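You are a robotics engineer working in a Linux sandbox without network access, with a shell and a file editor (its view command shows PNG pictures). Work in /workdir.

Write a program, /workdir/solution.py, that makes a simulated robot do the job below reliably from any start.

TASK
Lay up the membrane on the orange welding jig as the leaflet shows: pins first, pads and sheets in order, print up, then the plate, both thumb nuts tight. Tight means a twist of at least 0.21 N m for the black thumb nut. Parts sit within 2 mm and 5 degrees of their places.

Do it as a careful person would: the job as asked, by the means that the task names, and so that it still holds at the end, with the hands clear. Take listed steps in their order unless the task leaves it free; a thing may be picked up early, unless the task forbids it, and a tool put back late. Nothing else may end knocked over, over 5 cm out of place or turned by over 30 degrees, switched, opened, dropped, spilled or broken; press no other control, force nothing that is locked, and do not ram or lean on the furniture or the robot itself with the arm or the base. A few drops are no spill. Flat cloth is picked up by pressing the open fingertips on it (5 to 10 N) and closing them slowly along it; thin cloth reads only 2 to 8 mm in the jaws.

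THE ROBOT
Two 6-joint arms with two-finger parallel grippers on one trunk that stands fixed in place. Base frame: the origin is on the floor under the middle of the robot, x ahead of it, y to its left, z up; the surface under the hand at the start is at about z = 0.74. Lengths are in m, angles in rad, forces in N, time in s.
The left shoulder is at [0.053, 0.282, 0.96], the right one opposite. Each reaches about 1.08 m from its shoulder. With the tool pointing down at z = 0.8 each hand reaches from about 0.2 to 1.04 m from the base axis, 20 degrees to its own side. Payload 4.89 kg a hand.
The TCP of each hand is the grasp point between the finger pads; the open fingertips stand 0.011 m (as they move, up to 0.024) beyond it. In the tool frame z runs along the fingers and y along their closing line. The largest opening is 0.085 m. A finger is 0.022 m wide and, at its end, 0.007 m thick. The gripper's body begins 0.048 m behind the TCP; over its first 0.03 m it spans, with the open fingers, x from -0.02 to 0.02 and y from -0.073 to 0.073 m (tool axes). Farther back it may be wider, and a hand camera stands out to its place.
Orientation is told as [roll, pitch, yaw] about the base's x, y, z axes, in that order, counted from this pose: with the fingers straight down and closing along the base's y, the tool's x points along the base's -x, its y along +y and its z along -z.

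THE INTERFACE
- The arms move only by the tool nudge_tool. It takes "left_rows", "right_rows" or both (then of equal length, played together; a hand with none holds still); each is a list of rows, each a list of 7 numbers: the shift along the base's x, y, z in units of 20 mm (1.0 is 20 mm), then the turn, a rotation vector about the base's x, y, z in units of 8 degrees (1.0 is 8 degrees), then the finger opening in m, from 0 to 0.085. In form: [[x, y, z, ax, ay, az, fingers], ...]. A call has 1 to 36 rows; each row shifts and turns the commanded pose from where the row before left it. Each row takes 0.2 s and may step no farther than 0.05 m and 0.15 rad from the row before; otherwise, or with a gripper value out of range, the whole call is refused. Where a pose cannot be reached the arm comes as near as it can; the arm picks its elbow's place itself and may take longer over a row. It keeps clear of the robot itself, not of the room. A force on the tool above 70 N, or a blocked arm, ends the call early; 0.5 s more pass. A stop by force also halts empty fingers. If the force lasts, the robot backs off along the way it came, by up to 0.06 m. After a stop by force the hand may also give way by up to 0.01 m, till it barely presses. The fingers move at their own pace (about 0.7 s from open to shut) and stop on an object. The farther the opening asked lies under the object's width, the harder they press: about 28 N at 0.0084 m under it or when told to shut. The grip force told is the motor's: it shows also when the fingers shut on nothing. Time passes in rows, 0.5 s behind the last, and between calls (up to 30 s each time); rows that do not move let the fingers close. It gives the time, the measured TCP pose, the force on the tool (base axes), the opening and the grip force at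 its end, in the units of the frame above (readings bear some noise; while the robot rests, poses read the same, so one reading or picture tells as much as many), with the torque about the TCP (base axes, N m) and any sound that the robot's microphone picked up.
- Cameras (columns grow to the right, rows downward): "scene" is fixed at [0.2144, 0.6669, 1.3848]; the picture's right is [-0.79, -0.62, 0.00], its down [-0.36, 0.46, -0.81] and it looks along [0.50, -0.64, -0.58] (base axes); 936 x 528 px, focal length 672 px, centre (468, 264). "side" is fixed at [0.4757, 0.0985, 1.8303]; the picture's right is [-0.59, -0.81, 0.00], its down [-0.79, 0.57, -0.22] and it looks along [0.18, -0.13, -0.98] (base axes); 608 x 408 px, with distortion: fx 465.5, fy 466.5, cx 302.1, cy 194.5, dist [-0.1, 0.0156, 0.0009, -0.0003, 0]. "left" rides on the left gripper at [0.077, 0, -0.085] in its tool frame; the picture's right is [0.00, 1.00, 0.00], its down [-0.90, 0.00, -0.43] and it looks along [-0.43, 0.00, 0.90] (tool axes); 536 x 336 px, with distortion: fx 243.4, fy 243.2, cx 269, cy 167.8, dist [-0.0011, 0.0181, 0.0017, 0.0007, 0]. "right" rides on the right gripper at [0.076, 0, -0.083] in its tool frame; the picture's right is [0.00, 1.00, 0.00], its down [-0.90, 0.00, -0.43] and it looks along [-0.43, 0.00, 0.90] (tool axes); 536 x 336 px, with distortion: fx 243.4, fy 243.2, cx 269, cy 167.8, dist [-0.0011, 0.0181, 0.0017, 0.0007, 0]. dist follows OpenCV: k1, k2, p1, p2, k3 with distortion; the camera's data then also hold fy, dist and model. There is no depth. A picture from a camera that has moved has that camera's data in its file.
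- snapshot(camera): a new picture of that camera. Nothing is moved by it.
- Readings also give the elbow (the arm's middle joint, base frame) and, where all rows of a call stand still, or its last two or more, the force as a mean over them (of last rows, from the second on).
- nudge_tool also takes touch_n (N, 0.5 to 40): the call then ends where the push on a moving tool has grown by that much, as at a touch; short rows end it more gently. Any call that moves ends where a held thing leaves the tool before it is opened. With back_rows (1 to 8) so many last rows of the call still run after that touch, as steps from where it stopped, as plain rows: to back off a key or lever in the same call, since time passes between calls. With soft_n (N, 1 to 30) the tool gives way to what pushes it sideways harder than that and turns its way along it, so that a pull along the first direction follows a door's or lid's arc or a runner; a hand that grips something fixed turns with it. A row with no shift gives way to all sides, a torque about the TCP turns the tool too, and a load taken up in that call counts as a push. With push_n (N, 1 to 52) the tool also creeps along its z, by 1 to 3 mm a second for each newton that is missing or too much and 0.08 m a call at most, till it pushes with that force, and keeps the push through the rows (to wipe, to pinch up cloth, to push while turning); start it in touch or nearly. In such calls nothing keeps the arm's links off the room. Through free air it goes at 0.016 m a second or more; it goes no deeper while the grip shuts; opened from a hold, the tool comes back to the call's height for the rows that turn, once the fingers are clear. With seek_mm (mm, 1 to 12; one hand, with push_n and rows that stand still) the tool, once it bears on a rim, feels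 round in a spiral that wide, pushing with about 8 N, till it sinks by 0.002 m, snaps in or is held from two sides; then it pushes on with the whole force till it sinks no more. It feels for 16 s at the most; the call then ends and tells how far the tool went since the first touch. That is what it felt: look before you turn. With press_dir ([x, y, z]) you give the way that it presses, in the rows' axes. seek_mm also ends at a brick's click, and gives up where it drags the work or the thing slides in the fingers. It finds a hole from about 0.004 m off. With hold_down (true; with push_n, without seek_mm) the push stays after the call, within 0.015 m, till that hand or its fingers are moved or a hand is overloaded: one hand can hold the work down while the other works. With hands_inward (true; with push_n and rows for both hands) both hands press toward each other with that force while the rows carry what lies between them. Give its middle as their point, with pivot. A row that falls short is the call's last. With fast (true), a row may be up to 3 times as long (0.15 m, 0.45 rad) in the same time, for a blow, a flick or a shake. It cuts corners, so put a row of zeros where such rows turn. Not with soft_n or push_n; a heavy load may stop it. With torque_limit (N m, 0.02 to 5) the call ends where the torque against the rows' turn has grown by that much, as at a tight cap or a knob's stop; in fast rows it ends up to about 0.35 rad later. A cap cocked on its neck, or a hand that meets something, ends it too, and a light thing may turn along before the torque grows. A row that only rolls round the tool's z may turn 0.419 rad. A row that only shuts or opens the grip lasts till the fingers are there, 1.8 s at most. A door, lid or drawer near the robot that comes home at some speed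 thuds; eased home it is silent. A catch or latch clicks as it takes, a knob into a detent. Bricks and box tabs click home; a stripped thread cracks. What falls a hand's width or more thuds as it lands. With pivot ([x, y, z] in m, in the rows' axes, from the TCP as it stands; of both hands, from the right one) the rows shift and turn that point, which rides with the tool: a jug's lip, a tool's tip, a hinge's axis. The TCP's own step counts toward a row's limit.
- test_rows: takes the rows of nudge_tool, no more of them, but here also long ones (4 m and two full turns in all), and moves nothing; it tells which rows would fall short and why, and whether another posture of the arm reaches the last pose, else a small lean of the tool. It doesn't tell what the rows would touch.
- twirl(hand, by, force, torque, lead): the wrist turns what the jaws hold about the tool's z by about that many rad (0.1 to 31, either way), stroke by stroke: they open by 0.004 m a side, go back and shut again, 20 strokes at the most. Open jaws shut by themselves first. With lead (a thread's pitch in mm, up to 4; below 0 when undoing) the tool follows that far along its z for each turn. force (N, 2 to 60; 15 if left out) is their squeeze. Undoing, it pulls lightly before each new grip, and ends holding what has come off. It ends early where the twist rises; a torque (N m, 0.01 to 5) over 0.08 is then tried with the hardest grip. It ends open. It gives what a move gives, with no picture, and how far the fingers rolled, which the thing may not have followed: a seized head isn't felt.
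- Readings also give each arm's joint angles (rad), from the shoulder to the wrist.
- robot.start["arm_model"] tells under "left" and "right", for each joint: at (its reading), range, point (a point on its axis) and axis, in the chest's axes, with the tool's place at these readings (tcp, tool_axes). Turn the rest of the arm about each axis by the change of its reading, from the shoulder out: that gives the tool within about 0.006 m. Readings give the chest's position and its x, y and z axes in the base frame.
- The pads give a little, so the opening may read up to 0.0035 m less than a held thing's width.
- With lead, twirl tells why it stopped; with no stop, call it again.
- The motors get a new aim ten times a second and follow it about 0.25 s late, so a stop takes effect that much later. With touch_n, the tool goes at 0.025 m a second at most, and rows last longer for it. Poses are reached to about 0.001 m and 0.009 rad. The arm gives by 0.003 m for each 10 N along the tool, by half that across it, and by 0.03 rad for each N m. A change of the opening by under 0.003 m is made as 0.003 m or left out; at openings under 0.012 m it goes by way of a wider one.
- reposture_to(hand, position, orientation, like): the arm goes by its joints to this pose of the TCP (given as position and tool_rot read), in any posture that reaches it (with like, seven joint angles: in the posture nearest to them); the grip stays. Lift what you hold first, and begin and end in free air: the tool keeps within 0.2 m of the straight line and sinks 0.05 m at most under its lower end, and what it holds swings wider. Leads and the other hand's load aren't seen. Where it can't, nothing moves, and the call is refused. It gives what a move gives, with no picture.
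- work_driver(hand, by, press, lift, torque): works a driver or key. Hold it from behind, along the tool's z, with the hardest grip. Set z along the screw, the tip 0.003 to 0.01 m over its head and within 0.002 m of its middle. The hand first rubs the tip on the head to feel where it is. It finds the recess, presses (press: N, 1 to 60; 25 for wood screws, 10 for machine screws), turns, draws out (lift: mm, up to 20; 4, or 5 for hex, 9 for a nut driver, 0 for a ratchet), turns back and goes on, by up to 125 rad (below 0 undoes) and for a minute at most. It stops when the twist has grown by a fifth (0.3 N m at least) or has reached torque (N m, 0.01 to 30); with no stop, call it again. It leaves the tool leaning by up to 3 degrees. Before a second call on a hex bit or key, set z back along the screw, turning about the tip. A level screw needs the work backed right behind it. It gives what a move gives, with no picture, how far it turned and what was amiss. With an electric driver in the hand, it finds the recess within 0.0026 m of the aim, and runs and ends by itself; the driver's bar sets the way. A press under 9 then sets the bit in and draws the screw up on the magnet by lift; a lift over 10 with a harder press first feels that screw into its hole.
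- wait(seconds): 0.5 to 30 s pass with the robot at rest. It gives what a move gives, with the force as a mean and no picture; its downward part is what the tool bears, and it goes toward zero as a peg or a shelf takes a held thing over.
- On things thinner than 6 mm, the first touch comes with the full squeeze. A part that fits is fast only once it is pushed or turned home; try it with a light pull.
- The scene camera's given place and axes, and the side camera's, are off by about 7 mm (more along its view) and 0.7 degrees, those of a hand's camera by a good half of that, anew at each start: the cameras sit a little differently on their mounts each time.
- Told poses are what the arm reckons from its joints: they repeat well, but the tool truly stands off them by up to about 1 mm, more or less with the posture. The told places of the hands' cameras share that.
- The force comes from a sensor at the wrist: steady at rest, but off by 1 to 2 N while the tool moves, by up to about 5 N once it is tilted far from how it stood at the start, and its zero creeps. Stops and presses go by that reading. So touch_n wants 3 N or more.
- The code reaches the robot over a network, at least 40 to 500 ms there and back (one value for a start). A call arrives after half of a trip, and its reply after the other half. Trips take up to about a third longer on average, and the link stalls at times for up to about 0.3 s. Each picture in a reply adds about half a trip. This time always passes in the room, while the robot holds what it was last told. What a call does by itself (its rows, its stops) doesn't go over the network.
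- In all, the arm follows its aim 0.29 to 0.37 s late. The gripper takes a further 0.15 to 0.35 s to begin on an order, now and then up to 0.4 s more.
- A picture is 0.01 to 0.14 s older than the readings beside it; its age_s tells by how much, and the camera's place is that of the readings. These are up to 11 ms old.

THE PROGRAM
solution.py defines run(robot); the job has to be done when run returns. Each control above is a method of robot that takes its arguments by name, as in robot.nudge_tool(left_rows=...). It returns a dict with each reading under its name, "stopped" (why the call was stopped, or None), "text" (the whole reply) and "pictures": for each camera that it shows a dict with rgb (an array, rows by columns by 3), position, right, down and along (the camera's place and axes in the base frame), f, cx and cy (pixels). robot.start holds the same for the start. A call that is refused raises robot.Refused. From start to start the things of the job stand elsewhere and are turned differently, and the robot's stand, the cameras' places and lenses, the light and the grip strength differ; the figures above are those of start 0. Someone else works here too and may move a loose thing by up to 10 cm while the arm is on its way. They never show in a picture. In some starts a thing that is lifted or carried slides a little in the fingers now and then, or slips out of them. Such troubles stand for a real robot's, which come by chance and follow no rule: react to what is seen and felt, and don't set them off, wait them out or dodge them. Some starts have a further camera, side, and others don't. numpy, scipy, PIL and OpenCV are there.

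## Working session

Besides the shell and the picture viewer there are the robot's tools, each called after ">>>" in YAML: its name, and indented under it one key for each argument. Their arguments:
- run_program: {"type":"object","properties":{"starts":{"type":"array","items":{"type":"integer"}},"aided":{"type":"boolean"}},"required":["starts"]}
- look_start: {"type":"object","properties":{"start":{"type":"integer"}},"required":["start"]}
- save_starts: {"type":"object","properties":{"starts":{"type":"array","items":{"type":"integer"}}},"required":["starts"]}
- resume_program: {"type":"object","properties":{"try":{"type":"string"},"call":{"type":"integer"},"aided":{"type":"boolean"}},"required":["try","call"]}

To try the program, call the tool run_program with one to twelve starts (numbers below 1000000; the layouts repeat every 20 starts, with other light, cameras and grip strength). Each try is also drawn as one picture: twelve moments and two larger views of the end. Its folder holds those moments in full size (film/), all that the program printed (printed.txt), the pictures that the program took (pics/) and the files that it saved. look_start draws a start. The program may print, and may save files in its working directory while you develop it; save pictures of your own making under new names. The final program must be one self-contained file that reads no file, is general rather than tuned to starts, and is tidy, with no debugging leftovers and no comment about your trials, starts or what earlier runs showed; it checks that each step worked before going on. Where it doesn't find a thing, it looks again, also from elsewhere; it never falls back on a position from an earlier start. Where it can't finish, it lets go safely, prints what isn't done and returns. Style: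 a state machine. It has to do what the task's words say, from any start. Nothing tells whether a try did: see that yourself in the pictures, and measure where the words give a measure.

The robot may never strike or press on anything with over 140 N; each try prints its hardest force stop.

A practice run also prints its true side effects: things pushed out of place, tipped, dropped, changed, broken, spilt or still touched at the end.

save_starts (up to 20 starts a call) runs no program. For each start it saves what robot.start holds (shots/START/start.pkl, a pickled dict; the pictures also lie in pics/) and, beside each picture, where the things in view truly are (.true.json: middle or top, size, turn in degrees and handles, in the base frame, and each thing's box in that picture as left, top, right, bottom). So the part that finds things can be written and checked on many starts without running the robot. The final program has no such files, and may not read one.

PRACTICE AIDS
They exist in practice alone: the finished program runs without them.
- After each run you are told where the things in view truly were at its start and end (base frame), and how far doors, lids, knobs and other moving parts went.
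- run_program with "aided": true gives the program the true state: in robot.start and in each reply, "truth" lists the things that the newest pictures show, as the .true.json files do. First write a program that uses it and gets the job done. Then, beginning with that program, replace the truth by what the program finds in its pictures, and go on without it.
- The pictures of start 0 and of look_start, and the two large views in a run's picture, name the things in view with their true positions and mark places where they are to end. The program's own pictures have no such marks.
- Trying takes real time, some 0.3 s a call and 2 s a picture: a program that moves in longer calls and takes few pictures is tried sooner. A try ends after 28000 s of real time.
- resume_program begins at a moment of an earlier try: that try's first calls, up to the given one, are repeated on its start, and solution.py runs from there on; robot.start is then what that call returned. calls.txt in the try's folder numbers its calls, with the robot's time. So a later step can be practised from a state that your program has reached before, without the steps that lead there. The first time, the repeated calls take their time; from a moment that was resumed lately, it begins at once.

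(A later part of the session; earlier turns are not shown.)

```bash
cd /workdir; wc -l dev/src/*; cat dev/src/a_head.py dev/src/b_view.py dev/src/c_fit.py
```

```text
  201 dev/src/a_head.py
   67 dev/src/b_view.py
   92 dev/src/c_fit.py
  316 dev/src/d_find.py
   82 dev/src/e_bench.py
  139 dev/src/f_arm.py
  150 dev/src/g_plan.py
  385 dev/src/h_job.py
 1432 total
"""Lay up the membrane stack on the welding jig.

A state machine (class Job) finds the jig, calibrates both hand cameras on it, surveys the
bench and then works through the leaflet: three pins, pad, green, yellow, white and blue
sheet, pad, plate and two thumb nuts.  Lengths are in m, angles in rad, forces in N.
"""
from copy import copy
from dataclasses import dataclass

import cv2
import numpy as np
from scipy import ndimage
from scipy.spatial.transform import Rotation

BENCH = 0.74                        # height of the bench as told; refined by touch

# The jig, in its own frame: origin on the bench under its middle, y along the bed.
BASE_SIZE = (0.110, 0.290, 0.012)
BED_SIZE = (0.044, 0.250, 0.028)
BUSHINGS = ((0.0, -0.082), (0.012, 0.082), (-0.012, 0.082))
STUDS = ((0.0, 0.108), (0.0, -0.108))
STUD_SIZE = (0.008, 0.008, 0.059)
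SCREWS = ((0.045, 0.135), (-0.045, 0.135), (0.045, -0.135), (-0.045, -0.135))
SCREW_RADIUS = 0.0037
LABEL = (-0.040, 0.0164, 0.121)     # its middle's x, its width and its length
PIN_SEAT = 0.016                    # height of a seated pin's foot

# The parts. Each has its origin in the middle of its underside and lies as it will on the jig.
SIZES = {'pin': (0.010, 0.010, 0.029), 'nut': (0.030, 0.030, 0.017),
         'pad': (0.050, 0.250, 0.003), 'plate': (0.050, 0.250, 0.008),
         'green': (0.050, 0.250, 0.001), 'yellow': (0.050, 0.250, 0.001),
         'white': (0.050, 0.250, 0.001), 'blue': (0.050, 0.250, 0.001)}
LEAFLET = ('pin', 'pin', 'pin', 'pad', 'green', 'yellow', 'white', 'blue', 'pad', 'plate', 'nut', 'nut')
LAYERS = ('pad', 'green', 'yellow', 'blue', 'white', 'plate')
PIN_TIP_RADIUS, PIN_TAPER, BORE_RADIUS = 0.003, 0.010, 0.004
PIN_HOLE_RADIUS, STUD_HOLE_RADIUS = 0.0056, 0.0052

# What else stands on the bench.
RACK_HEIGHT, RACK_BARS, RACK_OVERHANG = 0.028, (-0.075, 0.0, 0.075), 0.042
HOLDER_SIZE = (0.030, 0.126, 0.010)
BOARD_SIZE, BOARD_SLOPE = (0.330, 0.420, 0.004), 0.95       # the leaflet's sloping board

# Colours as log(red / green) and log(blue / green).
HUES = {'mat': (-0.42, -0.18), 'grey': (0.0, -0.02), 'jig': (0.60, -0.33), 'pad': (0.80, -0.20),
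        'green': (-0.83, -0.30), 'yellow': (0.15, -0.94), 'blue': (-0.65, 0.55)}

UP = np.array([0.0, 0.0, 1.0])
FINGERS_DOWN = np.diag([-1.0, 1.0, -1.0])
WIDE_OPEN, FINGER_WIDTH = 0.085, 0.022


class Trouble(Exception):
    """A step did not work."""


# ---------------------------------------------------------------- geometry

def turn(vector):
    return Rotation.from_rotvec(vector).as_matrix()


def turn_vector(matrix):
    return Rotation.from_matrix(matrix).as_rotvec()


def unit(vector):
    return vector / np.linalg.norm(vector, axis=-1, keepdims=True)


def wrap(angle, period=2 * np.pi):
    return (angle + period / 2) % period - period / 2


class Pose:
    """A place p and axes R; calling it maps points from its own frame."""

    def __init__(self, p=(0, 0, 0), R=None):
        self.p = np.array(p, float)
        self.R = np.eye(3) if R is None else R

    @classmethod
    def flat(cls, x, y, z, yaw=0.0):
        return cls((x, y, z), turn(yaw * UP))

    def __call__(self, points):
        return np.asarray(points, float) @ self.R.T + self.p

    def __mul__(self, other):
        return Pose(self(other.p), self.R @ other.R)

    def inverse(self):
        return Pose(-self.R.T @ self.p, self.R.T)

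    def shifted(self, shift):
        return Pose(self.p + shift, self.R)

    def nudged(self, step):
        """Shifted by step[:3] and turned by step[3:], both in its own axes."""
        return self * Pose(step[:3], turn(step[3:6]))

    def toward(self, other, share):
        return Pose(self.p + share * (other.p - self.p), self.R @ turn(share * turn_vector(self.R.T @ other.R)))

    def near(self, other, distance, angle):
        return np.linalg.norm(other.p - self.p) < distance and np.linalg.norm(turn_vector(self.R.T @ other.R)) < angle

    @property
    def yaw(self):
        return np.arctan2(-self.R[0, 1], self.R[1, 1])

    @property
    def tilt(self):
        return np.arccos(np.clip(self.R[2, 2], -1, 1))


def tool_axes(yaw, lean=(0.0, 0.0)):
    """Fingers down, turned by yaw, then leaned by a level rotation vector."""
    return turn([lean[0], lean[1], 0.0]) @ turn(yaw * UP) @ FINGERS_DOWN


def split_axes(R):
    """The inverse of tool_axes: [yaw, lean x, lean y]."""
    axis = np.cross(-UP, R[:, 2])
    sine = np.linalg.norm(axis)
    lean = axis * (np.arctan2(sine, -R[2, 2]) / sine) if sine > 1e-9 else np.zeros(3)
    return np.array([Pose(R=turn(-lean) @ R).yaw, lean[0], lean[1]])


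def corners(x, y, z):
    return np.array([(a, b, c) for a in x for b in y for c in z], float)


@dataclass(eq=False)
class Box:
    """A box that stands on the origin of its pose: a part, or something to keep clear of."""
    kind: str
    pose: Pose
    size: tuple = None
    placed: bool = False

    def __post_init__(self):
        self.size = np.array(SIZES[self.kind] if self.size is None else self.size, float)

    @property
    def middle(self):
        return self.pose(self.size * UP / 2)

    @property
    def lying(self):
        return self.pose.tilt > np.pi / 4

    def corners(self, margin=0.0):
        x, y, z = self.size / (2, 2, 1) + margin
        return self.pose(corners((-x, x), (-y, y), (0.0, z)))

    def covers(self, points, margin=0.0):
        """Whether points lie over it."""
        outline = self.pose.inverse()(np.asarray(points) * (1, 1, 0) + self.middle * UP)
        return np.all(abs(outline - self.size * UP / 2) < self.size / 2 + margin, -1)


def fingertip(opening):
    """How far the fingertips stand beyond the TCP."""
    return np.interp(opening, [0.01, 0.02, 0.03, 0.05, 0.066, 0.085],
                     [0.0243, 0.0241, 0.0237, 0.0211, 0.0172, 0.011])


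def hand_pieces(opening):
    """The gripper as convex pieces in the tool frame, each given by 8 corners."""
    tip, y = fingertip(opening), opening / 2

    def piece(near, far):
        return np.vstack([corners((-x, x), ys, (z,)) for x, ys, z in (near, far)])

    finger = [piece((0.011, (y, y + 0.007), tip), (0.011, (y, y + 0.008), tip - 0.038)),
              piece((0.008, (y, y + 0.011), tip - 0.007), (0.008, (y, y + 0.018), tip - 0.036)),
              piece((0.015, (y + 0.002, y + 0.018), tip - 0.036),
                    (0.020, (0.6 * y, y + 0.036), tip - 0.062)),
              piece((0.020, (0.6 * y, y + 0.036), tip - 0.062), (0.020, (0.0, 0.070), -0.078))]
    palm = piece((0.020, (-0.03, 0.03), -0.048), (0.038, (-0.04, 0.04), -0.078))
    return np.array(finger + [p * (1, -1, 1) for p in finger] + [palm])


UPPER_HAND = np.array([corners((0.030, 0.100), (-0.030, 0.030), (-0.125, -0.066)),      # the camera
                       corners((-0.045, 0.045), (-0.050, 0.050), (-0.140, -0.078)),
                       corners((-0.060, 0.060), (-0.060, 0.060), (-0.300, -0.140))])


def hand_solids(tool, opening):
    return tool(np.vstack([hand_pieces(opening), UPPER_HAND]))


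def gaps(solids, axes, boxes):
    """For each box, at least how far it is from convex solids whose edges run near these axes."""
    own = np.array([box.pose.R.T for box in boxes])
    crossed = np.cross(own[:, :, None], axes.T).reshape(-1, 9, 3)
    lines = unit(np.concatenate([own, np.broadcast_to(axes.T, own.shape), crossed + 1e-6 * UP], 1))
    middle = np.einsum('blk,bk->bl', lines, [box.middle for box in boxes])
    half = np.einsum('blk,bk->bl', abs(lines @ own.transpose(0, 2, 1)), [box.size / 2 for box in boxes])
    along = (solids @ lines.reshape(-1, 3).T).reshape(*solids.shape[:2], *middle.shape) - middle
    return (np.maximum(along.min(1), -along.max(1)) - half).max(2).min(0)


# ---------------------------------------------------------------- pictures

class View:
    """A picture from a hand camera, with the correction of that camera's mounting."""

    def __init__(self, picture, tool, opening, mounting):
        self.rgb = picture['rgb'].astype(np.float32)
        u, _, vt = np.linalg.svd(np.array([picture[k] for k in ('right', 'down', 'along')]).T)
        self.told = Pose(picture['position'], u @ vt)
        self.focal = np.array([picture['f'], picture.get('fy', picture['f'])])
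        self.centre = np.array([picture['cx'], picture['cy']])
        self.dist = np.array(picture.get('dist', np.zeros(5)), float)
        self.tool, self.opening = tool, opening
        self.remount(mounting)

    def remount(self, mounting):
        self.camera = self.told.nudged(mounting)
        self.clear = np.zeros(self.rgb.shape[:2], np.float32)
        self.clear[3:-1, 1:-1] = 1
        for piece in hand_pieces(self.opening):
            self.cover(self.clear, self.tool(piece))
        self.clear = cv2.erode(self.clear, np.ones((5, 5), np.uint8))

    def nudged(self, change):
        other = copy(self)
        other.camera = self.camera.nudged(change)
        return other

    def without(self, boxes):
        """The same view, blind wherever one of the boxes shows."""
        other = copy(self)
        other.clear = self.clear.copy()
        for box in boxes:
            self.cover(other.clear, box.corners(0.001))
        return other

    def project(self, points):
        q = (np.asarray(points, float) - self.camera.p) @ self.camera.R
        depth = np.maximum(q[..., 2], 1e-3)
        x, y = np.clip(q[..., 0] / depth, -9, 9), np.clip(q[..., 1] / depth, -9, 9)
        r2 = np.minimum(x * x + y * y, 2.0)
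        k1, k2, p1, p2, k3 = self.dist
        gain = 1 + r2 * (k1 + r2 * (k2 + r2 * k3))
        return self.centre + self.focal * np.stack(
            [x * gain + 2 * p1 * x * y + p2 * (r2 + 2 * x * x),
             y * gain + 2 * p2 * x * y + p1 * (r2 + 2 * y * y)], -1)

    def shows(self, point):
        sight = point - self.camera.p
        steep = np.hypot(*sight[:2]) < -sight[2]
        return steep and self.sample(self.clear, self.project([[point]]))[0, 0] > 0.99

    def cover(self, mask, points):
        """Strike a convex solid, as far as it is in front of the camera, out of a mask."""
        between = (points + np.linspace(0, 1, 12)[:, None, None, None] * (points[:, None] - points)).reshape(-1, 3)
        q = (between - self.camera.p) @ self.camera.R
        between = between[np.hypot(q[:, 0], q[:, 1]) < 4 * q[:, 2]]
        if len(between):
            cv2.fillConvexPoly(mask, cv2.convexHull(np.round(self.project(between)).astype(np.int32)), 0)

    @staticmethod
    def sample(image, pixels):
        """Values of an image at a two-dimensional array of pixel places."""
        pixels = pixels.astype(np.float32)
        return cv2.remap(image, pixels[..., 0], pixels[..., 1], cv2.INTER_LINEAR)


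# ---------------------------------------------------------------- fitting outlines to pictures
# An outline is an array of rows [point, tangent]; seen from above, its inside lies on the left.

def ring(x, y, z, radius, count=14):
    angle = np.arange(count) * 2 * np.pi / count
    c, s, zero = np.cos(angle), np.sin(angle), np.zeros(count)
    return np.stack([x + radius * c, y + radius * s, z + zero, -s, c, zero], -1)


def rectangle(x, y, z, width, length, step=0.004):
    rows = []
    for tx, ty in ((0, 1), (-1, 0), (0, -1), (1, 0)):
        half = (length if ty else width) / 2 - 0.003
        for along in np.linspace(-half, half, int(2 * half / step) + 2):
            rows.append([x + ty * width / 2 + tx * along, y - tx * length / 2 + ty * along, z, tx, ty, 0])
    return np.array(rows)


def hole(outline):
    return outline * (1, 1, 1, -1, -1, -1)


def sharp_edges(outline, eye, depth):
    """Those top edges of a solid that show no side face, of this depth, to the eye."""
    sight = eye - outline[:, :3]
    return outline[depth * np.sum(sight * np.cross(outline[:, 3:], UP), 1) < 0.0004 * sight[:, 2]]


def trace(view, away, outline, pose, reach):
    """Look for an edge within reach pixels of each point of an outline.

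    The image away grows across the edge; with three channels, it is about zero inside.
    """
    at = view.project(pose(outline[:, :3]))
    along = unit(view.project(pose(outline[:, :3] + 1e-4 * outline[:, 3:])) - at + 1e-9)
    out = along[:, ::-1] * (-1, 1)
    steps = np.arange(-reach - 2, reach + 2.1, 0.5)
    lines = at[:, None] + steps[:, None] * out[:, None]
    profile = sum(view.sample(away, lines + k * along[:, None]) for k in (-1, 0, 1)) / 3
    rise = ndimage.gaussian_filter1d(profile, 1.5, axis=1, order=1, mode='nearest')
    if away.ndim == 3:
        beyond = np.minimum(np.arange(len(steps)) + 4, len(steps) - 1)
        rise = np.sum(rise * unit(profile[:, beyond] + 1e-3), -1)
    nearness = (abs(steps) <= reach) / (1 + 0.5 * (steps / reach) ** 2)
    best = np.clip(np.argmax(rise * nearness, 1), 1, len(steps) - 2)
    before, peak, after = (rise[np.arange(len(best)), best + k] for k in (-1, 0, 1))
    offset = steps[best] + np.clip((before - after) / np.minimum(before + after - 2 * peak, -1e-9), -2, 2) / 4
    seen = view.sample(view.clear, lines).min(1) > 0.99
    strength = np.where(seen & (peak > 0.9 * np.maximum(before, after)), np.clip(peak / 4 - 0.2, 0, 1), 0)
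    return at + offset[:, None] * out, out, strength, seen


@dataclass
class Fit:
    pose: Pose
    mounting: np.ndarray        # what the cameras have to be nudged by
    share: float                # how much of the outline in view lies on an edge
    count: int                  # how many of its points do


def fit_outline(sights, pose, spread, mounting_spread=(0,) * 6, reaches=(5, 3, 2, 2), bleed=0.05):
    """Fit a pose to sights: each is a view, an image as trace takes it, and an outline.

    The spreads tell how far the pose (in its own axes) and the cameras may be off, and bleed by
    how many pixels all edges may seem grown or shrunk.
    """
    spread = np.r_[spread, mounting_spread, bleed]
    free = np.flatnonzero(spread)
    change = np.zeros(13)

    def misses(change):
        moved = pose.nudged(change[:6])
        return change[12] + np.concatenate([
            np.sum((view.nudged(change[6:12]).project(moved(outline[:, :3])) - place) * out, 1)
            for (view, _, outline), (place, out, _, _) in zip(sights, edges)])

    for reach in reaches:
        edges = [trace(view.nudged(change[6:12]), away, outline, pose.nudged(change[:6]), reach)
                 for view, away, outline in sights]
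        strength = np.concatenate([edge[2] for edge in edges])
        start, miss = change.copy(), misses(change)
        slopes = np.array([(misses(change + 1e-3 * spread * np.eye(13)[k]) - miss) * 1e3 for k in free])
        for scale in reach * np.array([1, 0.7, 0.5, 0.35, 0.3, 0.3]):
            left = miss + (change - start)[free] / spread[free] @ slopes
            weighted = slopes * strength / (1 + (left / scale) ** 2) ** 2
            pull = weighted @ left + change[free] / spread[free]
            change[free] -= np.linalg.solve(weighted @ slopes.T + np.eye(len(free)), pull) * spread[free]
    good = int(np.sum((abs(misses(change)) < 0.8) & (strength > 0.2)))
    seen = sum(edge[3].sum() for edge in edges)
    return Fit(pose.nudged(change[:6]), change[6:12], good / max(seen, 1), good)
```

```bash
cd /workdir; cat dev/src/d_find.py dev/src/e_bench.py
```

```text
# ---------------------------------------------------------------- finding things

def colour_evidence(rgb, name):
    """From -1 to 1: whether the hue is nearer to this one than to any other."""
    log = np.log(rgb + 4)
    red, blue = log[..., 0] - log[..., 1], log[..., 2] - log[..., 1]
    kin = ('jig', 'pad') if name in ('jig', 'pad') else (name,)
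    distance = {key: np.hypot(red - hue[0], blue - hue[1]) for key, hue in HUES.items()}
    own = np.min([distance.pop(key) for key in kin], 0)
    return np.clip((np.min(list(distance.values()), 0) - own) / 0.2, -1, 1)


def light_evidence(rgb):
    return np.minimum(colour_evidence(rgb, 'grey'), np.clip((rgb[..., 0] - 80) / 20, -1, 1))


def layer_evidence(rgb, kind):
    if kind in ('white', 'plate'):
        return light_evidence(rgb)
    if kind == 'green':     # in glare its hue comes close to the mat's
        return np.maximum(colour_evidence(rgb, kind), np.clip((rgb[..., 1] - rgb[..., 0] - 65) / 15, -1, 1))
    return colour_evidence(rgb, kind)


def dark_evidence(rgb):
    return np.minimum(colour_evidence(rgb, 'grey'), np.clip((130 - rgb[..., 0]) / 30, -1, 1))


def within(x, y, width, length):
    return (abs(x) < width / 2) & (abs(y) < length / 2)


def framed(x, y, width, length, margin):
    """A pattern that asks for evidence inside a rectangle and for none around it."""
    return 2.0 * within(x, y, width, length) - within(x, y, width + 2 * margin, length + 2 * margin)


class Chart:
    """A level grid over an area (middle and half sides) on which views are merged and searched."""

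    def __init__(self, area, z, cell):
        self.cell = cell
        axes = [middle + np.arange(-half, half, cell) for middle, half in zip(*area)]
        self.points = np.stack(np.meshgrid(*axes, [z], indexing='ij'), -1)[:, :, 0]

    def merge(self, views, measure):
        """The mean of measure(rgb) over the views, near ones first, and how many see each cell."""
        total, weights, count = np.zeros((3, *self.points.shape[:2]), np.float32)
        for view in views:
            sight = self.points - view.camera.p
            near = np.hypot(sight[..., 0], sight[..., 1]) < -1.6 * sight[..., 2]
            if near.any():
                part = ndimage.find_objects(near.astype(int))[0]
                pixels = view.project(self.points[part])
                seen = near[part] & (view.sample(view.clear, pixels) > 0.99)
                weight = seen / np.sum(sight[part] ** 2, -1) ** 2
                rgb = np.where(seen[..., None], view.sample(view.rgb, pixels), np.float32(255))
                total[part] += weight * measure(rgb)
                weights[part] += weight
                count[part] += seen
        return total / np.maximum(weights, 1e-6), count

    def search(self, evidence, pattern, size, yaws, least, allowed=True):
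        """Poses at which the evidence matches pattern(x, y), the best first, each with its score."""
        steps = np.arange(-int(size / self.cell), int(size / self.cell) + 1) * self.cell
        x, y = np.meshgrid(steps, steps, indexing='ij')
        best, angle = np.zeros((2, *evidence.shape), np.float32)
        for yaw in yaws:
            c, s = np.cos(yaw), np.sin(yaw)
            kernel = pattern(c * x + s * y, c * y - s * x).astype(np.float32)
            for side in (kernel > 0, kernel < 0):
                kernel[side] /= 2 * abs(kernel[side].sum())
            score = cv2.filter2D(evidence, -1, kernel, borderType=cv2.BORDER_CONSTANT) * allowed
            angle[score > best] = yaw
            best = np.maximum(best, score)
        while best.max() > least:
            cell = np.unravel_index(np.argmax(best), best.shape)
            yield Pose.flat(*self.points[cell], angle[cell]), best[cell]
            best[np.linalg.norm(self.points - self.points[cell], axis=-1) < min(size, 0.04)] = 0

    def outside(self, boxes, margin=0.0):
        covered = np.zeros(self.points.shape[:2], np.uint8)
        for box in boxes:
            cells = (box.corners(margin) - self.points[0, 0])[:, 1::-1] / self.cell
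            cv2.fillConvexPoly(covered, cv2.convexHull(np.round(cells).astype(np.int32)), 1)
        return covered == 0


ALL_ROUND = np.radians(np.arange(-180, 180, 4))


def find_jig(views, area, bench):
    def pattern(x, y):
        return framed(x, y, *BASE_SIZE[:2], 0.016) - 4.0 * within(x - LABEL[0], y, *LABEL[1:])

    chart = Chart(area, bench + BASE_SIZE[2], 0.003)
    evidence, _ = chart.merge(views, lambda rgb: colour_evidence(rgb, 'jig'))
    for pose, _ in chart.search(evidence, pattern, 0.18, ALL_ROUND, 0.5):
        return pose.shifted(-BASE_SIZE[2] * UP)
    return None


def fit_jig(views, pose):
    """The jig's pose together with the mounting of the camera that took the views."""
    top = BASE_SIZE[2]
    marks = [hole(rectangle(LABEL[0], 0, top, *LABEL[1:]))]
    marks += [hole(ring(x, y, top + 0.0005, SCREW_RADIUS, 10)) for x, y in SCREWS]
    edges = rectangle(0, 0, top, *BASE_SIZE[:2])
    sights = [(view, view.rgb[..., 1] - view.rgb[..., 0],
               np.vstack([sharp_edges(edges, pose.inverse()(view.camera.p), top), *marks])) for view in views]
    return fit_outline(sights, pose, (0.01, 0.01, 0, 0, 0, 0.05), (0.004,) * 3 + (0.01,) * 3,
                       reaches=(20, 14, 8, 4, 2, 2))


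def find_holder(views, area, bench):
    chart = Chart(area, bench + HOLDER_SIZE[2], 0.0015)
    evidence, _ = chart.merge(views, dark_evidence)
    yaws = np.radians(np.arange(-90, 90, 2))
    for pose, _ in chart.search(evidence, lambda x, y: framed(x, y, *HOLDER_SIZE[:2], 0.008), 0.08, yaws, 0.5):
        return [Box('holder', pose.shifted(-HOLDER_SIZE[2] * UP), HOLDER_SIZE)]
    return []


def find_leaflet(views, area, bench):
    """The leaflet's board, found by its foot, with its stand and the wall behind it."""
    width = BOARD_SIZE[1]

    def pattern(x, y):
        ends = within(x - 0.004, abs(y) - width / 2 - 0.015, 0.016, 0.030)
        return 1.0 * within(x - 0.006, y, 0.012, width) - within(x + 0.005, y, 0.010, width) - 4.0 * ends

    chart = Chart(area, bench + 0.002, 0.002)
    evidence, _ = chart.merge(views, light_evidence)
    for foot, _ in chart.search(evidence, pattern, 0.25, np.radians(np.arange(-30, 30, 0.75)), 0.55):
        slope = foot * Pose(R=turn((0, -BOARD_SLOPE, 0)))
        return [Box('leaflet', slope * Pose((BOARD_SIZE[0] / 2, 0, -BOARD_SIZE[2])), BOARD_SIZE),
                Box('leaflet', foot * Pose((0.145, 0, 0)), (0.10, width, 0.13)),
                Box('wall', Pose(foot.p + (0.26, 0, 0)), (0.10, 2.0, 1.0))]
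    return []


def layer_outline(kind):
    width, length, top = SIZES[kind]
    holes = [ring(x, y, top, PIN_HOLE_RADIUS) for x, y in BUSHINGS]
    holes += [ring(x, y, top, STUD_HOLE_RADIUS) for x, y in STUDS]
    return np.vstack([rectangle(0, 0, top, width, length), hole(np.vstack(holes))])


def fit_layer(views, kind, pose, spread, reaches=(5, 3, 2, 2)):
    """Fit a sheet, a pad or the plate by where its own colour ends."""
    width, length, top = SIZES[kind]
    plain = pose([[(x, y, top) for x in (-0.018, -0.012, 0.012, 0.018) for y in np.arange(-0.12, 0.121, 0.005)
                   if kind in ('pad', 'plate') or abs(y) > 0.09]])
    sights, colours = [], []
    for view in views:
        pixels = view.project(plain)
        colours.append(view.sample(view.rgb, pixels)[view.sample(view.clear, pixels) > 0.99])
    for view, own in zip(views, colours):
        if len(own) > 8:
            outline = sharp_edges(layer_outline(kind), pose.inverse()(view.camera.p), top)
            sights.append((view, view.rgb - np.median(own, 0), outline))
    return fit_outline(sights, pose, spread, reaches=reaches, bleed=0.3) if sights else Fit(pose, None, 0.0, 0)


def fit_held_layer(view, kind, grip):
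    """Fit a layer in the jaws, which may have slid or tipped from where the grip had it."""
    best, most = None, -np.inf
    for tip in np.arange(-0.3, 0.31, 0.05):
        for slide in np.arange(-0.009, 0.0091, 0.003):
            for sink in (-0.004, 0.0, 0.004):
                pose = view.tool.nudged((slide, 0, sink, 0, tip, 0)) * grip.inverse()
                fit = fit_layer([view], kind, pose, (0.001, 0.002, 0.002, 0.025, 0.01, 0.01), (4, 2, 2))
                change = grip * view.tool.inverse() * fit.pose
                score = fit.count - 100 * change.tilt - 500 * np.linalg.norm(change.p)
                if score > most:
                    best, most = fit, score
    return best


def shows_on_top(view, kind, under, pose):
    """Whether the plain ends of a layer at this pose have its colour rather than that of the one under it."""
    pixels = view.project(pose([[(x, y, 0) for x in (-0.018, -0.012, 0.012, 0.018) for y in (-0.12, -0.1, 0.1, 0.12)]]))
    log = np.log(view.sample(view.rgb, pixels)[view.sample(view.clear, pixels) > 0.99] + 4)
    own, other = (np.linalg.norm(log[:, ::2] - log[:, 1:2] - HUES.get(name, HUES['grey']), axis=1) for name in (kind, under))
    return np.sum(own < other) > max(3, 0.7 * len(log))


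def find_layers(views, area, bench, kind, known):
    """Layers of one kind, other than the known things."""
    width, length, thickness = SIZES[kind]

    def pattern(x, y):
        holes = sum(np.hypot(x - a, y - b) < 0.005 for a, b in BUSHINGS + STUDS)
        printed = within(x, y, width - 0.008, 0.145) & (kind not in ('pad', 'plate'))
        return framed(x, y, width, length, 0.008) - 4.0 * holes - printed

    rest = bench + (0.0 if kind == 'plate' else RACK_HEIGHT)
    chart = Chart(area, rest + thickness, 0.002)
    evidence, _ = chart.merge(views, lambda rgb: layer_evidence(rgb, kind))
    found = []
    for pose, _ in chart.search(evidence, pattern, 0.14, ALL_ROUND, 0.45, chart.outside(known, -0.005)):
        spread = (0.004, 0.004, 0.004, 0.01, 0.002, 0.04)
        fits = [fit_layer(views, kind, pose.nudged((0, 0, -thickness, 0, 0, end)), spread, (8, 5, 3, 2, 2))
                for end in (0, np.pi)]
        fit = max(fits, key=lambda fit: fit.count)
        new = all(not other.covers(fit.pose.p) for other in found)
        if new and fit.share > 0.5 and fit.count > 40 and abs(fit.pose.p[2] - rest) < 0.006:
            found.append(Box(kind, fit.pose))
    return found


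def greenness(rgb):
    return (rgb[..., 1] - rgb[..., 0]) / (rgb[..., 1] + rgb[..., 0] + 6)


def fit_nut(views, pose, spread, reaches=(5, 3, 2, 2)):
    """Fit a nut by its rim and its dark bore."""
    radius, height = SIZES['nut'][0] / 2, SIZES['nut'][2]
    top = pose(ring(0, 0, height, 0.6 * radius)[None, :, :3])
    sights = []
    for view in views:
        rim = sharp_edges(ring(0, 0, height, radius - 0.0005, 36), pose.inverse()(view.camera.p), 0.003)
        own = np.median(view.sample(view.rgb, view.project(top)), 1)
        sights += [(view, (view.rgb - own) * 150 / (own.mean() + 20), rim),
                   (view, 60 * np.log(view.rgb.mean(-1) + 6), ring(0, 0, height, BORE_RADIUS))]
    return fit_outline(sights, pose, spread, reaches=reaches, bleed=0.2)


def find_nuts(views, area, bench, known):
    """Nuts show as grey discs on the mat."""
    radius, height = SIZES['nut'][0] / 2, SIZES['nut'][2]

    def pattern(x, y):
        r = np.hypot(x, y)
        return 1.0 * (r < radius - 0.002) - (abs(r - radius - 0.007) < 0.004)

    chart = Chart(area, bench + height, 0.0015)
    views = [view.without(known) for view in views]
    evidence, _ = chart.merge(views, lambda rgb: np.clip(1 - 12 * greenness(rgb), -1, 1))
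    found = []
    for pose, score in chart.search(evidence, pattern, 0.03, [0.0], 0.4):
        fit = fit_nut(views, pose.shifted(-height * UP), (0.003, 0.003, 0.001, 0, 0, 0))
        if score + fit.share > 0.95 and fit.count > 12:
            found.append(Box('nut', fit.pose))
    return found


def slender(rgb, cell):
    """From 0 to 2: how much redder than its surroundings a thing no wider than a pin is."""
    red = cv2.GaussianBlur(np.log(rgb[..., 0] + 8), None, 0.001 / cell)
    disc = cv2.getStructuringElement(cv2.MORPH_ELLIPSE, (int(0.012 / cell) | 1,) * 2)
    return np.minimum(5 * cv2.morphologyEx(red, cv2.MORPH_TOPHAT, disc), 2)


def fit_pin(views, pose, spread, reaches=(4, 2)):
    """Fit a standing pin by the flat of its tip."""
    tip = ring(0, 0, SIZES['pin'][2], PIN_TIP_RADIUS)
    for reach in reaches:
        middle = pose(tip[None, :, :3] * (0.3, 0.3, 1))
        sights = [(view, view.rgb - view.sample(view.rgb, view.project(middle)).mean(1), tip) for view in views]
        fit = fit_outline(sights, pose, spread, reaches=(reach, 2), bleed=0.2)
        pose = fit.pose
    return fit


def find_standing_pins(views, area, bench, known):
    """Pins mirror the mat, but all views show a light spot at the height of their tips."""
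    length = SIZES['pin'][2]

    def pattern(x, y):
        r = np.hypot(x, y)
        return 1.0 * (r < PIN_TIP_RADIUS) - (abs(r - 0.008) < 0.002)

    chart = Chart(area, bench + length + 0.001, 0.001)
    evidence, count = chart.merge(views, lambda rgb: slender(rgb, chart.cell))
    found = []
    for pose, score in chart.search(evidence, pattern, 0.012, [0.0], 0.45, chart.outside(known, 0.004) & (count > 1)):
        fit = fit_pin(views, pose.shifted(-length * UP), (0.002, 0.002, 0.002, 0, 0, 0))
        if score + fit.share > 1.12:
            found.append(Box('pin', fit.pose))
    return found


def find_lying_pins(views, area, bench, known):
    width, _, length = SIZES['pin']

    def pattern(x, y):
        around = 1.0 * within(x, y, length + 0.011, 0.020) - within(x, y, length + 0.003, 0.012)
        return within(x, y, length - 0.003, 0.005) - around

    views = [view.without(known) for view in views]
    chart = Chart(area, bench + 0.7 * width, 0.001)
    evidence, _ = chart.merge(views, lambda rgb: slender(rgb, chart.cell))
    found = []
    for pose, _ in chart.search(evidence, pattern, 0.024, np.radians(np.arange(0, 180, 7.5)), 0.62):
        found.append(Box('pin', fit_lying_pin(views, pose.shifted(-0.2 * width * UP))))
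    return found


def fit_lying_pin(views, middle):
    """The pose of a pin that lies along the x axis of middle, with its tip at the narrower end."""
    width, _, length = SIZES['pin']

    def pattern(x, y):
        half = np.interp(x, (length / 2 - PIN_TAPER, length / 2), (width / 2, PIN_TIP_RADIUS - 0.0005))
        return 2.0 * ((abs(x) < length / 2) & (abs(y) < half)) - within(x, y, length + 0.006, width + 0.006)

    chart = Chart((middle.p[:2], (0.025, 0.025)), middle.p[2], 0.0004)
    evidence, _ = chart.merge(views, lambda rgb: np.clip(2 - 16 * greenness(rgb), -1, 1))
    yaws = middle.yaw + np.radians(np.r_[-10:11:2, 170:191:2])
    near = np.linalg.norm(chart.points - middle.p, axis=-1) < 0.004
    for middle, _ in chart.search(evidence, pattern, 0.02, yaws, 0.0, near):
        break
    return middle * Pose((-length / 2, 0, 0), turn((0, np.pi / 2, 0)))


class Bench:
    """What is known of the bench: the fixed things and the parts, each as a Box."""

    def __init__(self, jig):
        self.jig, self.height = jig, jig.p[2]
        self.fixed = [Box('jig', jig, BASE_SIZE), Box('jig', jig, BED_SIZE)]
        self.fixed += [Box('stud', jig * Pose((x, y, 0)), STUD_SIZE) for x, y in STUDS]
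        self.parts = []
        self.whole = (jig.p[:2] + (0.075, 0), (0.345, 0.44))

    def boxes(self, *but):
        """Everything but these boxes and kinds."""
        return [box for box in self.fixed + self.parts if box not in but and box.kind not in but]

    def of_kind(self, kind):
        return [box for box in self.fixed + self.parts if box.kind == kind and not box.placed]

    def survey(self, views):
        """Find anew everything that is not on the jig yet."""
        if not self.of_kind('leaflet'):
            self.fixed += find_leaflet(views, self.whole, self.height)
        if not self.of_kind('holder'):
            self.fixed += find_holder(views, (self.jig.p[:2], (0.25, 0.25)), self.height)
        placed = [part.kind for part in self.parts if part.placed]
        for kind in LAYERS:
            if placed.count(kind) < LEAFLET.count(kind):
                self.refresh(views, self.whole, kind)
        if not placed:
            self.add_racks()
        for kind in ('nut', 'pin'):
            if placed.count(kind) < LEAFLET.count(kind):
                self.refresh(views, self.whole, kind)

    def add_racks(self):
        """A rack stands under each row of sheets: three bars on two low rails."""
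        self.fixed = [box for box in self.fixed if box.kind != 'rack']
        left = [part for part in self.parts if part.kind in LAYERS and part.kind != 'plate']
        while left:
            row = [part for part in left if abs(left[0].pose.inverse()(part.pose.p)[1]) < 0.1]
            left = [part for part in left if part not in row]
            middle = np.mean([part.pose.p for part in row], 0)
            frame = Pose.flat(*middle[:2], self.height, row[0].pose.yaw)
            half = max(abs(frame.inverse()(part.pose.p)[0]) for part in row) + RACK_OVERHANG
            self.fixed += [Box('rack', frame * Pose((0, y, 0)), (2 * half, 0.015, RACK_HEIGHT)) for y in RACK_BARS]
            self.fixed += [Box('rack', frame * Pose((x * (half - 0.008), 0, 0)), (0.017, 0.16, 0.005)) for x in (-1, 1)]

    def refresh(self, views, area, kind):
        """Replace the loose parts of a kind by those that the views show in an area."""
        old = self.of_kind(kind)
        known = self.boxes(*old)
        if kind == 'pin':
            found = find_standing_pins(views, area, self.height, self.boxes('holder', *old))
            found += find_lying_pins(views, area, self.height, known + found)
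        elif kind == 'nut':
            found = find_nuts(views, area, self.height, known)
        else:
            found = find_layers(views, area, self.height, kind, [box for box in known if box.kind != 'rack'])
        for part in old:
            inside = np.all(abs(part.middle[:2] - area[0]) < np.subtract(area[1], 0.015))
            seen = sum(view.shows(part.middle) for view in views) > 1
            if inside and seen or any(np.linalg.norm(new.middle - part.middle) < 0.012 for new in found):
                self.parts.remove(part)
        self.parts += found

    def seats(self, kind):
        """The free places for a part of this kind, as points in the jig's frame."""
        placed = [part for part in self.parts if part.placed]
        stack = BED_SIZE[2] + sum(part.size[2] for part in placed if part.kind in LAYERS)
        if kind in LAYERS:
            return [np.array([0, 0, stack])]
        points = [np.r_[xy, PIN_SEAT] for xy in BUSHINGS] if kind == 'pin' else [np.r_[xy, stack] for xy in STUDS]
        return [point for point in points
                if not any(part.kind == kind and part.covers(self.jig(point)) for part in placed)]

    def spots(self, part):
        """Free places on the bench in front of the jig, where either hand gets at a part."""
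        points = [self.jig.p + (x, y, 0) for x in (-0.13, -0.16, -0.11, -0.19) for y in (0, 0.04, -0.04, 0.08, -0.08)]
        boxes = self.boxes(part)
        room = [min(gaps(Box(part.kind, Pose(point)).corners()[None], np.eye(3), boxes).min(), 0.05) for point in points]
        return [points[k] for k in np.argsort(-np.round(room, 2), kind='stable')[:5] if room[k] > 0.008]
```

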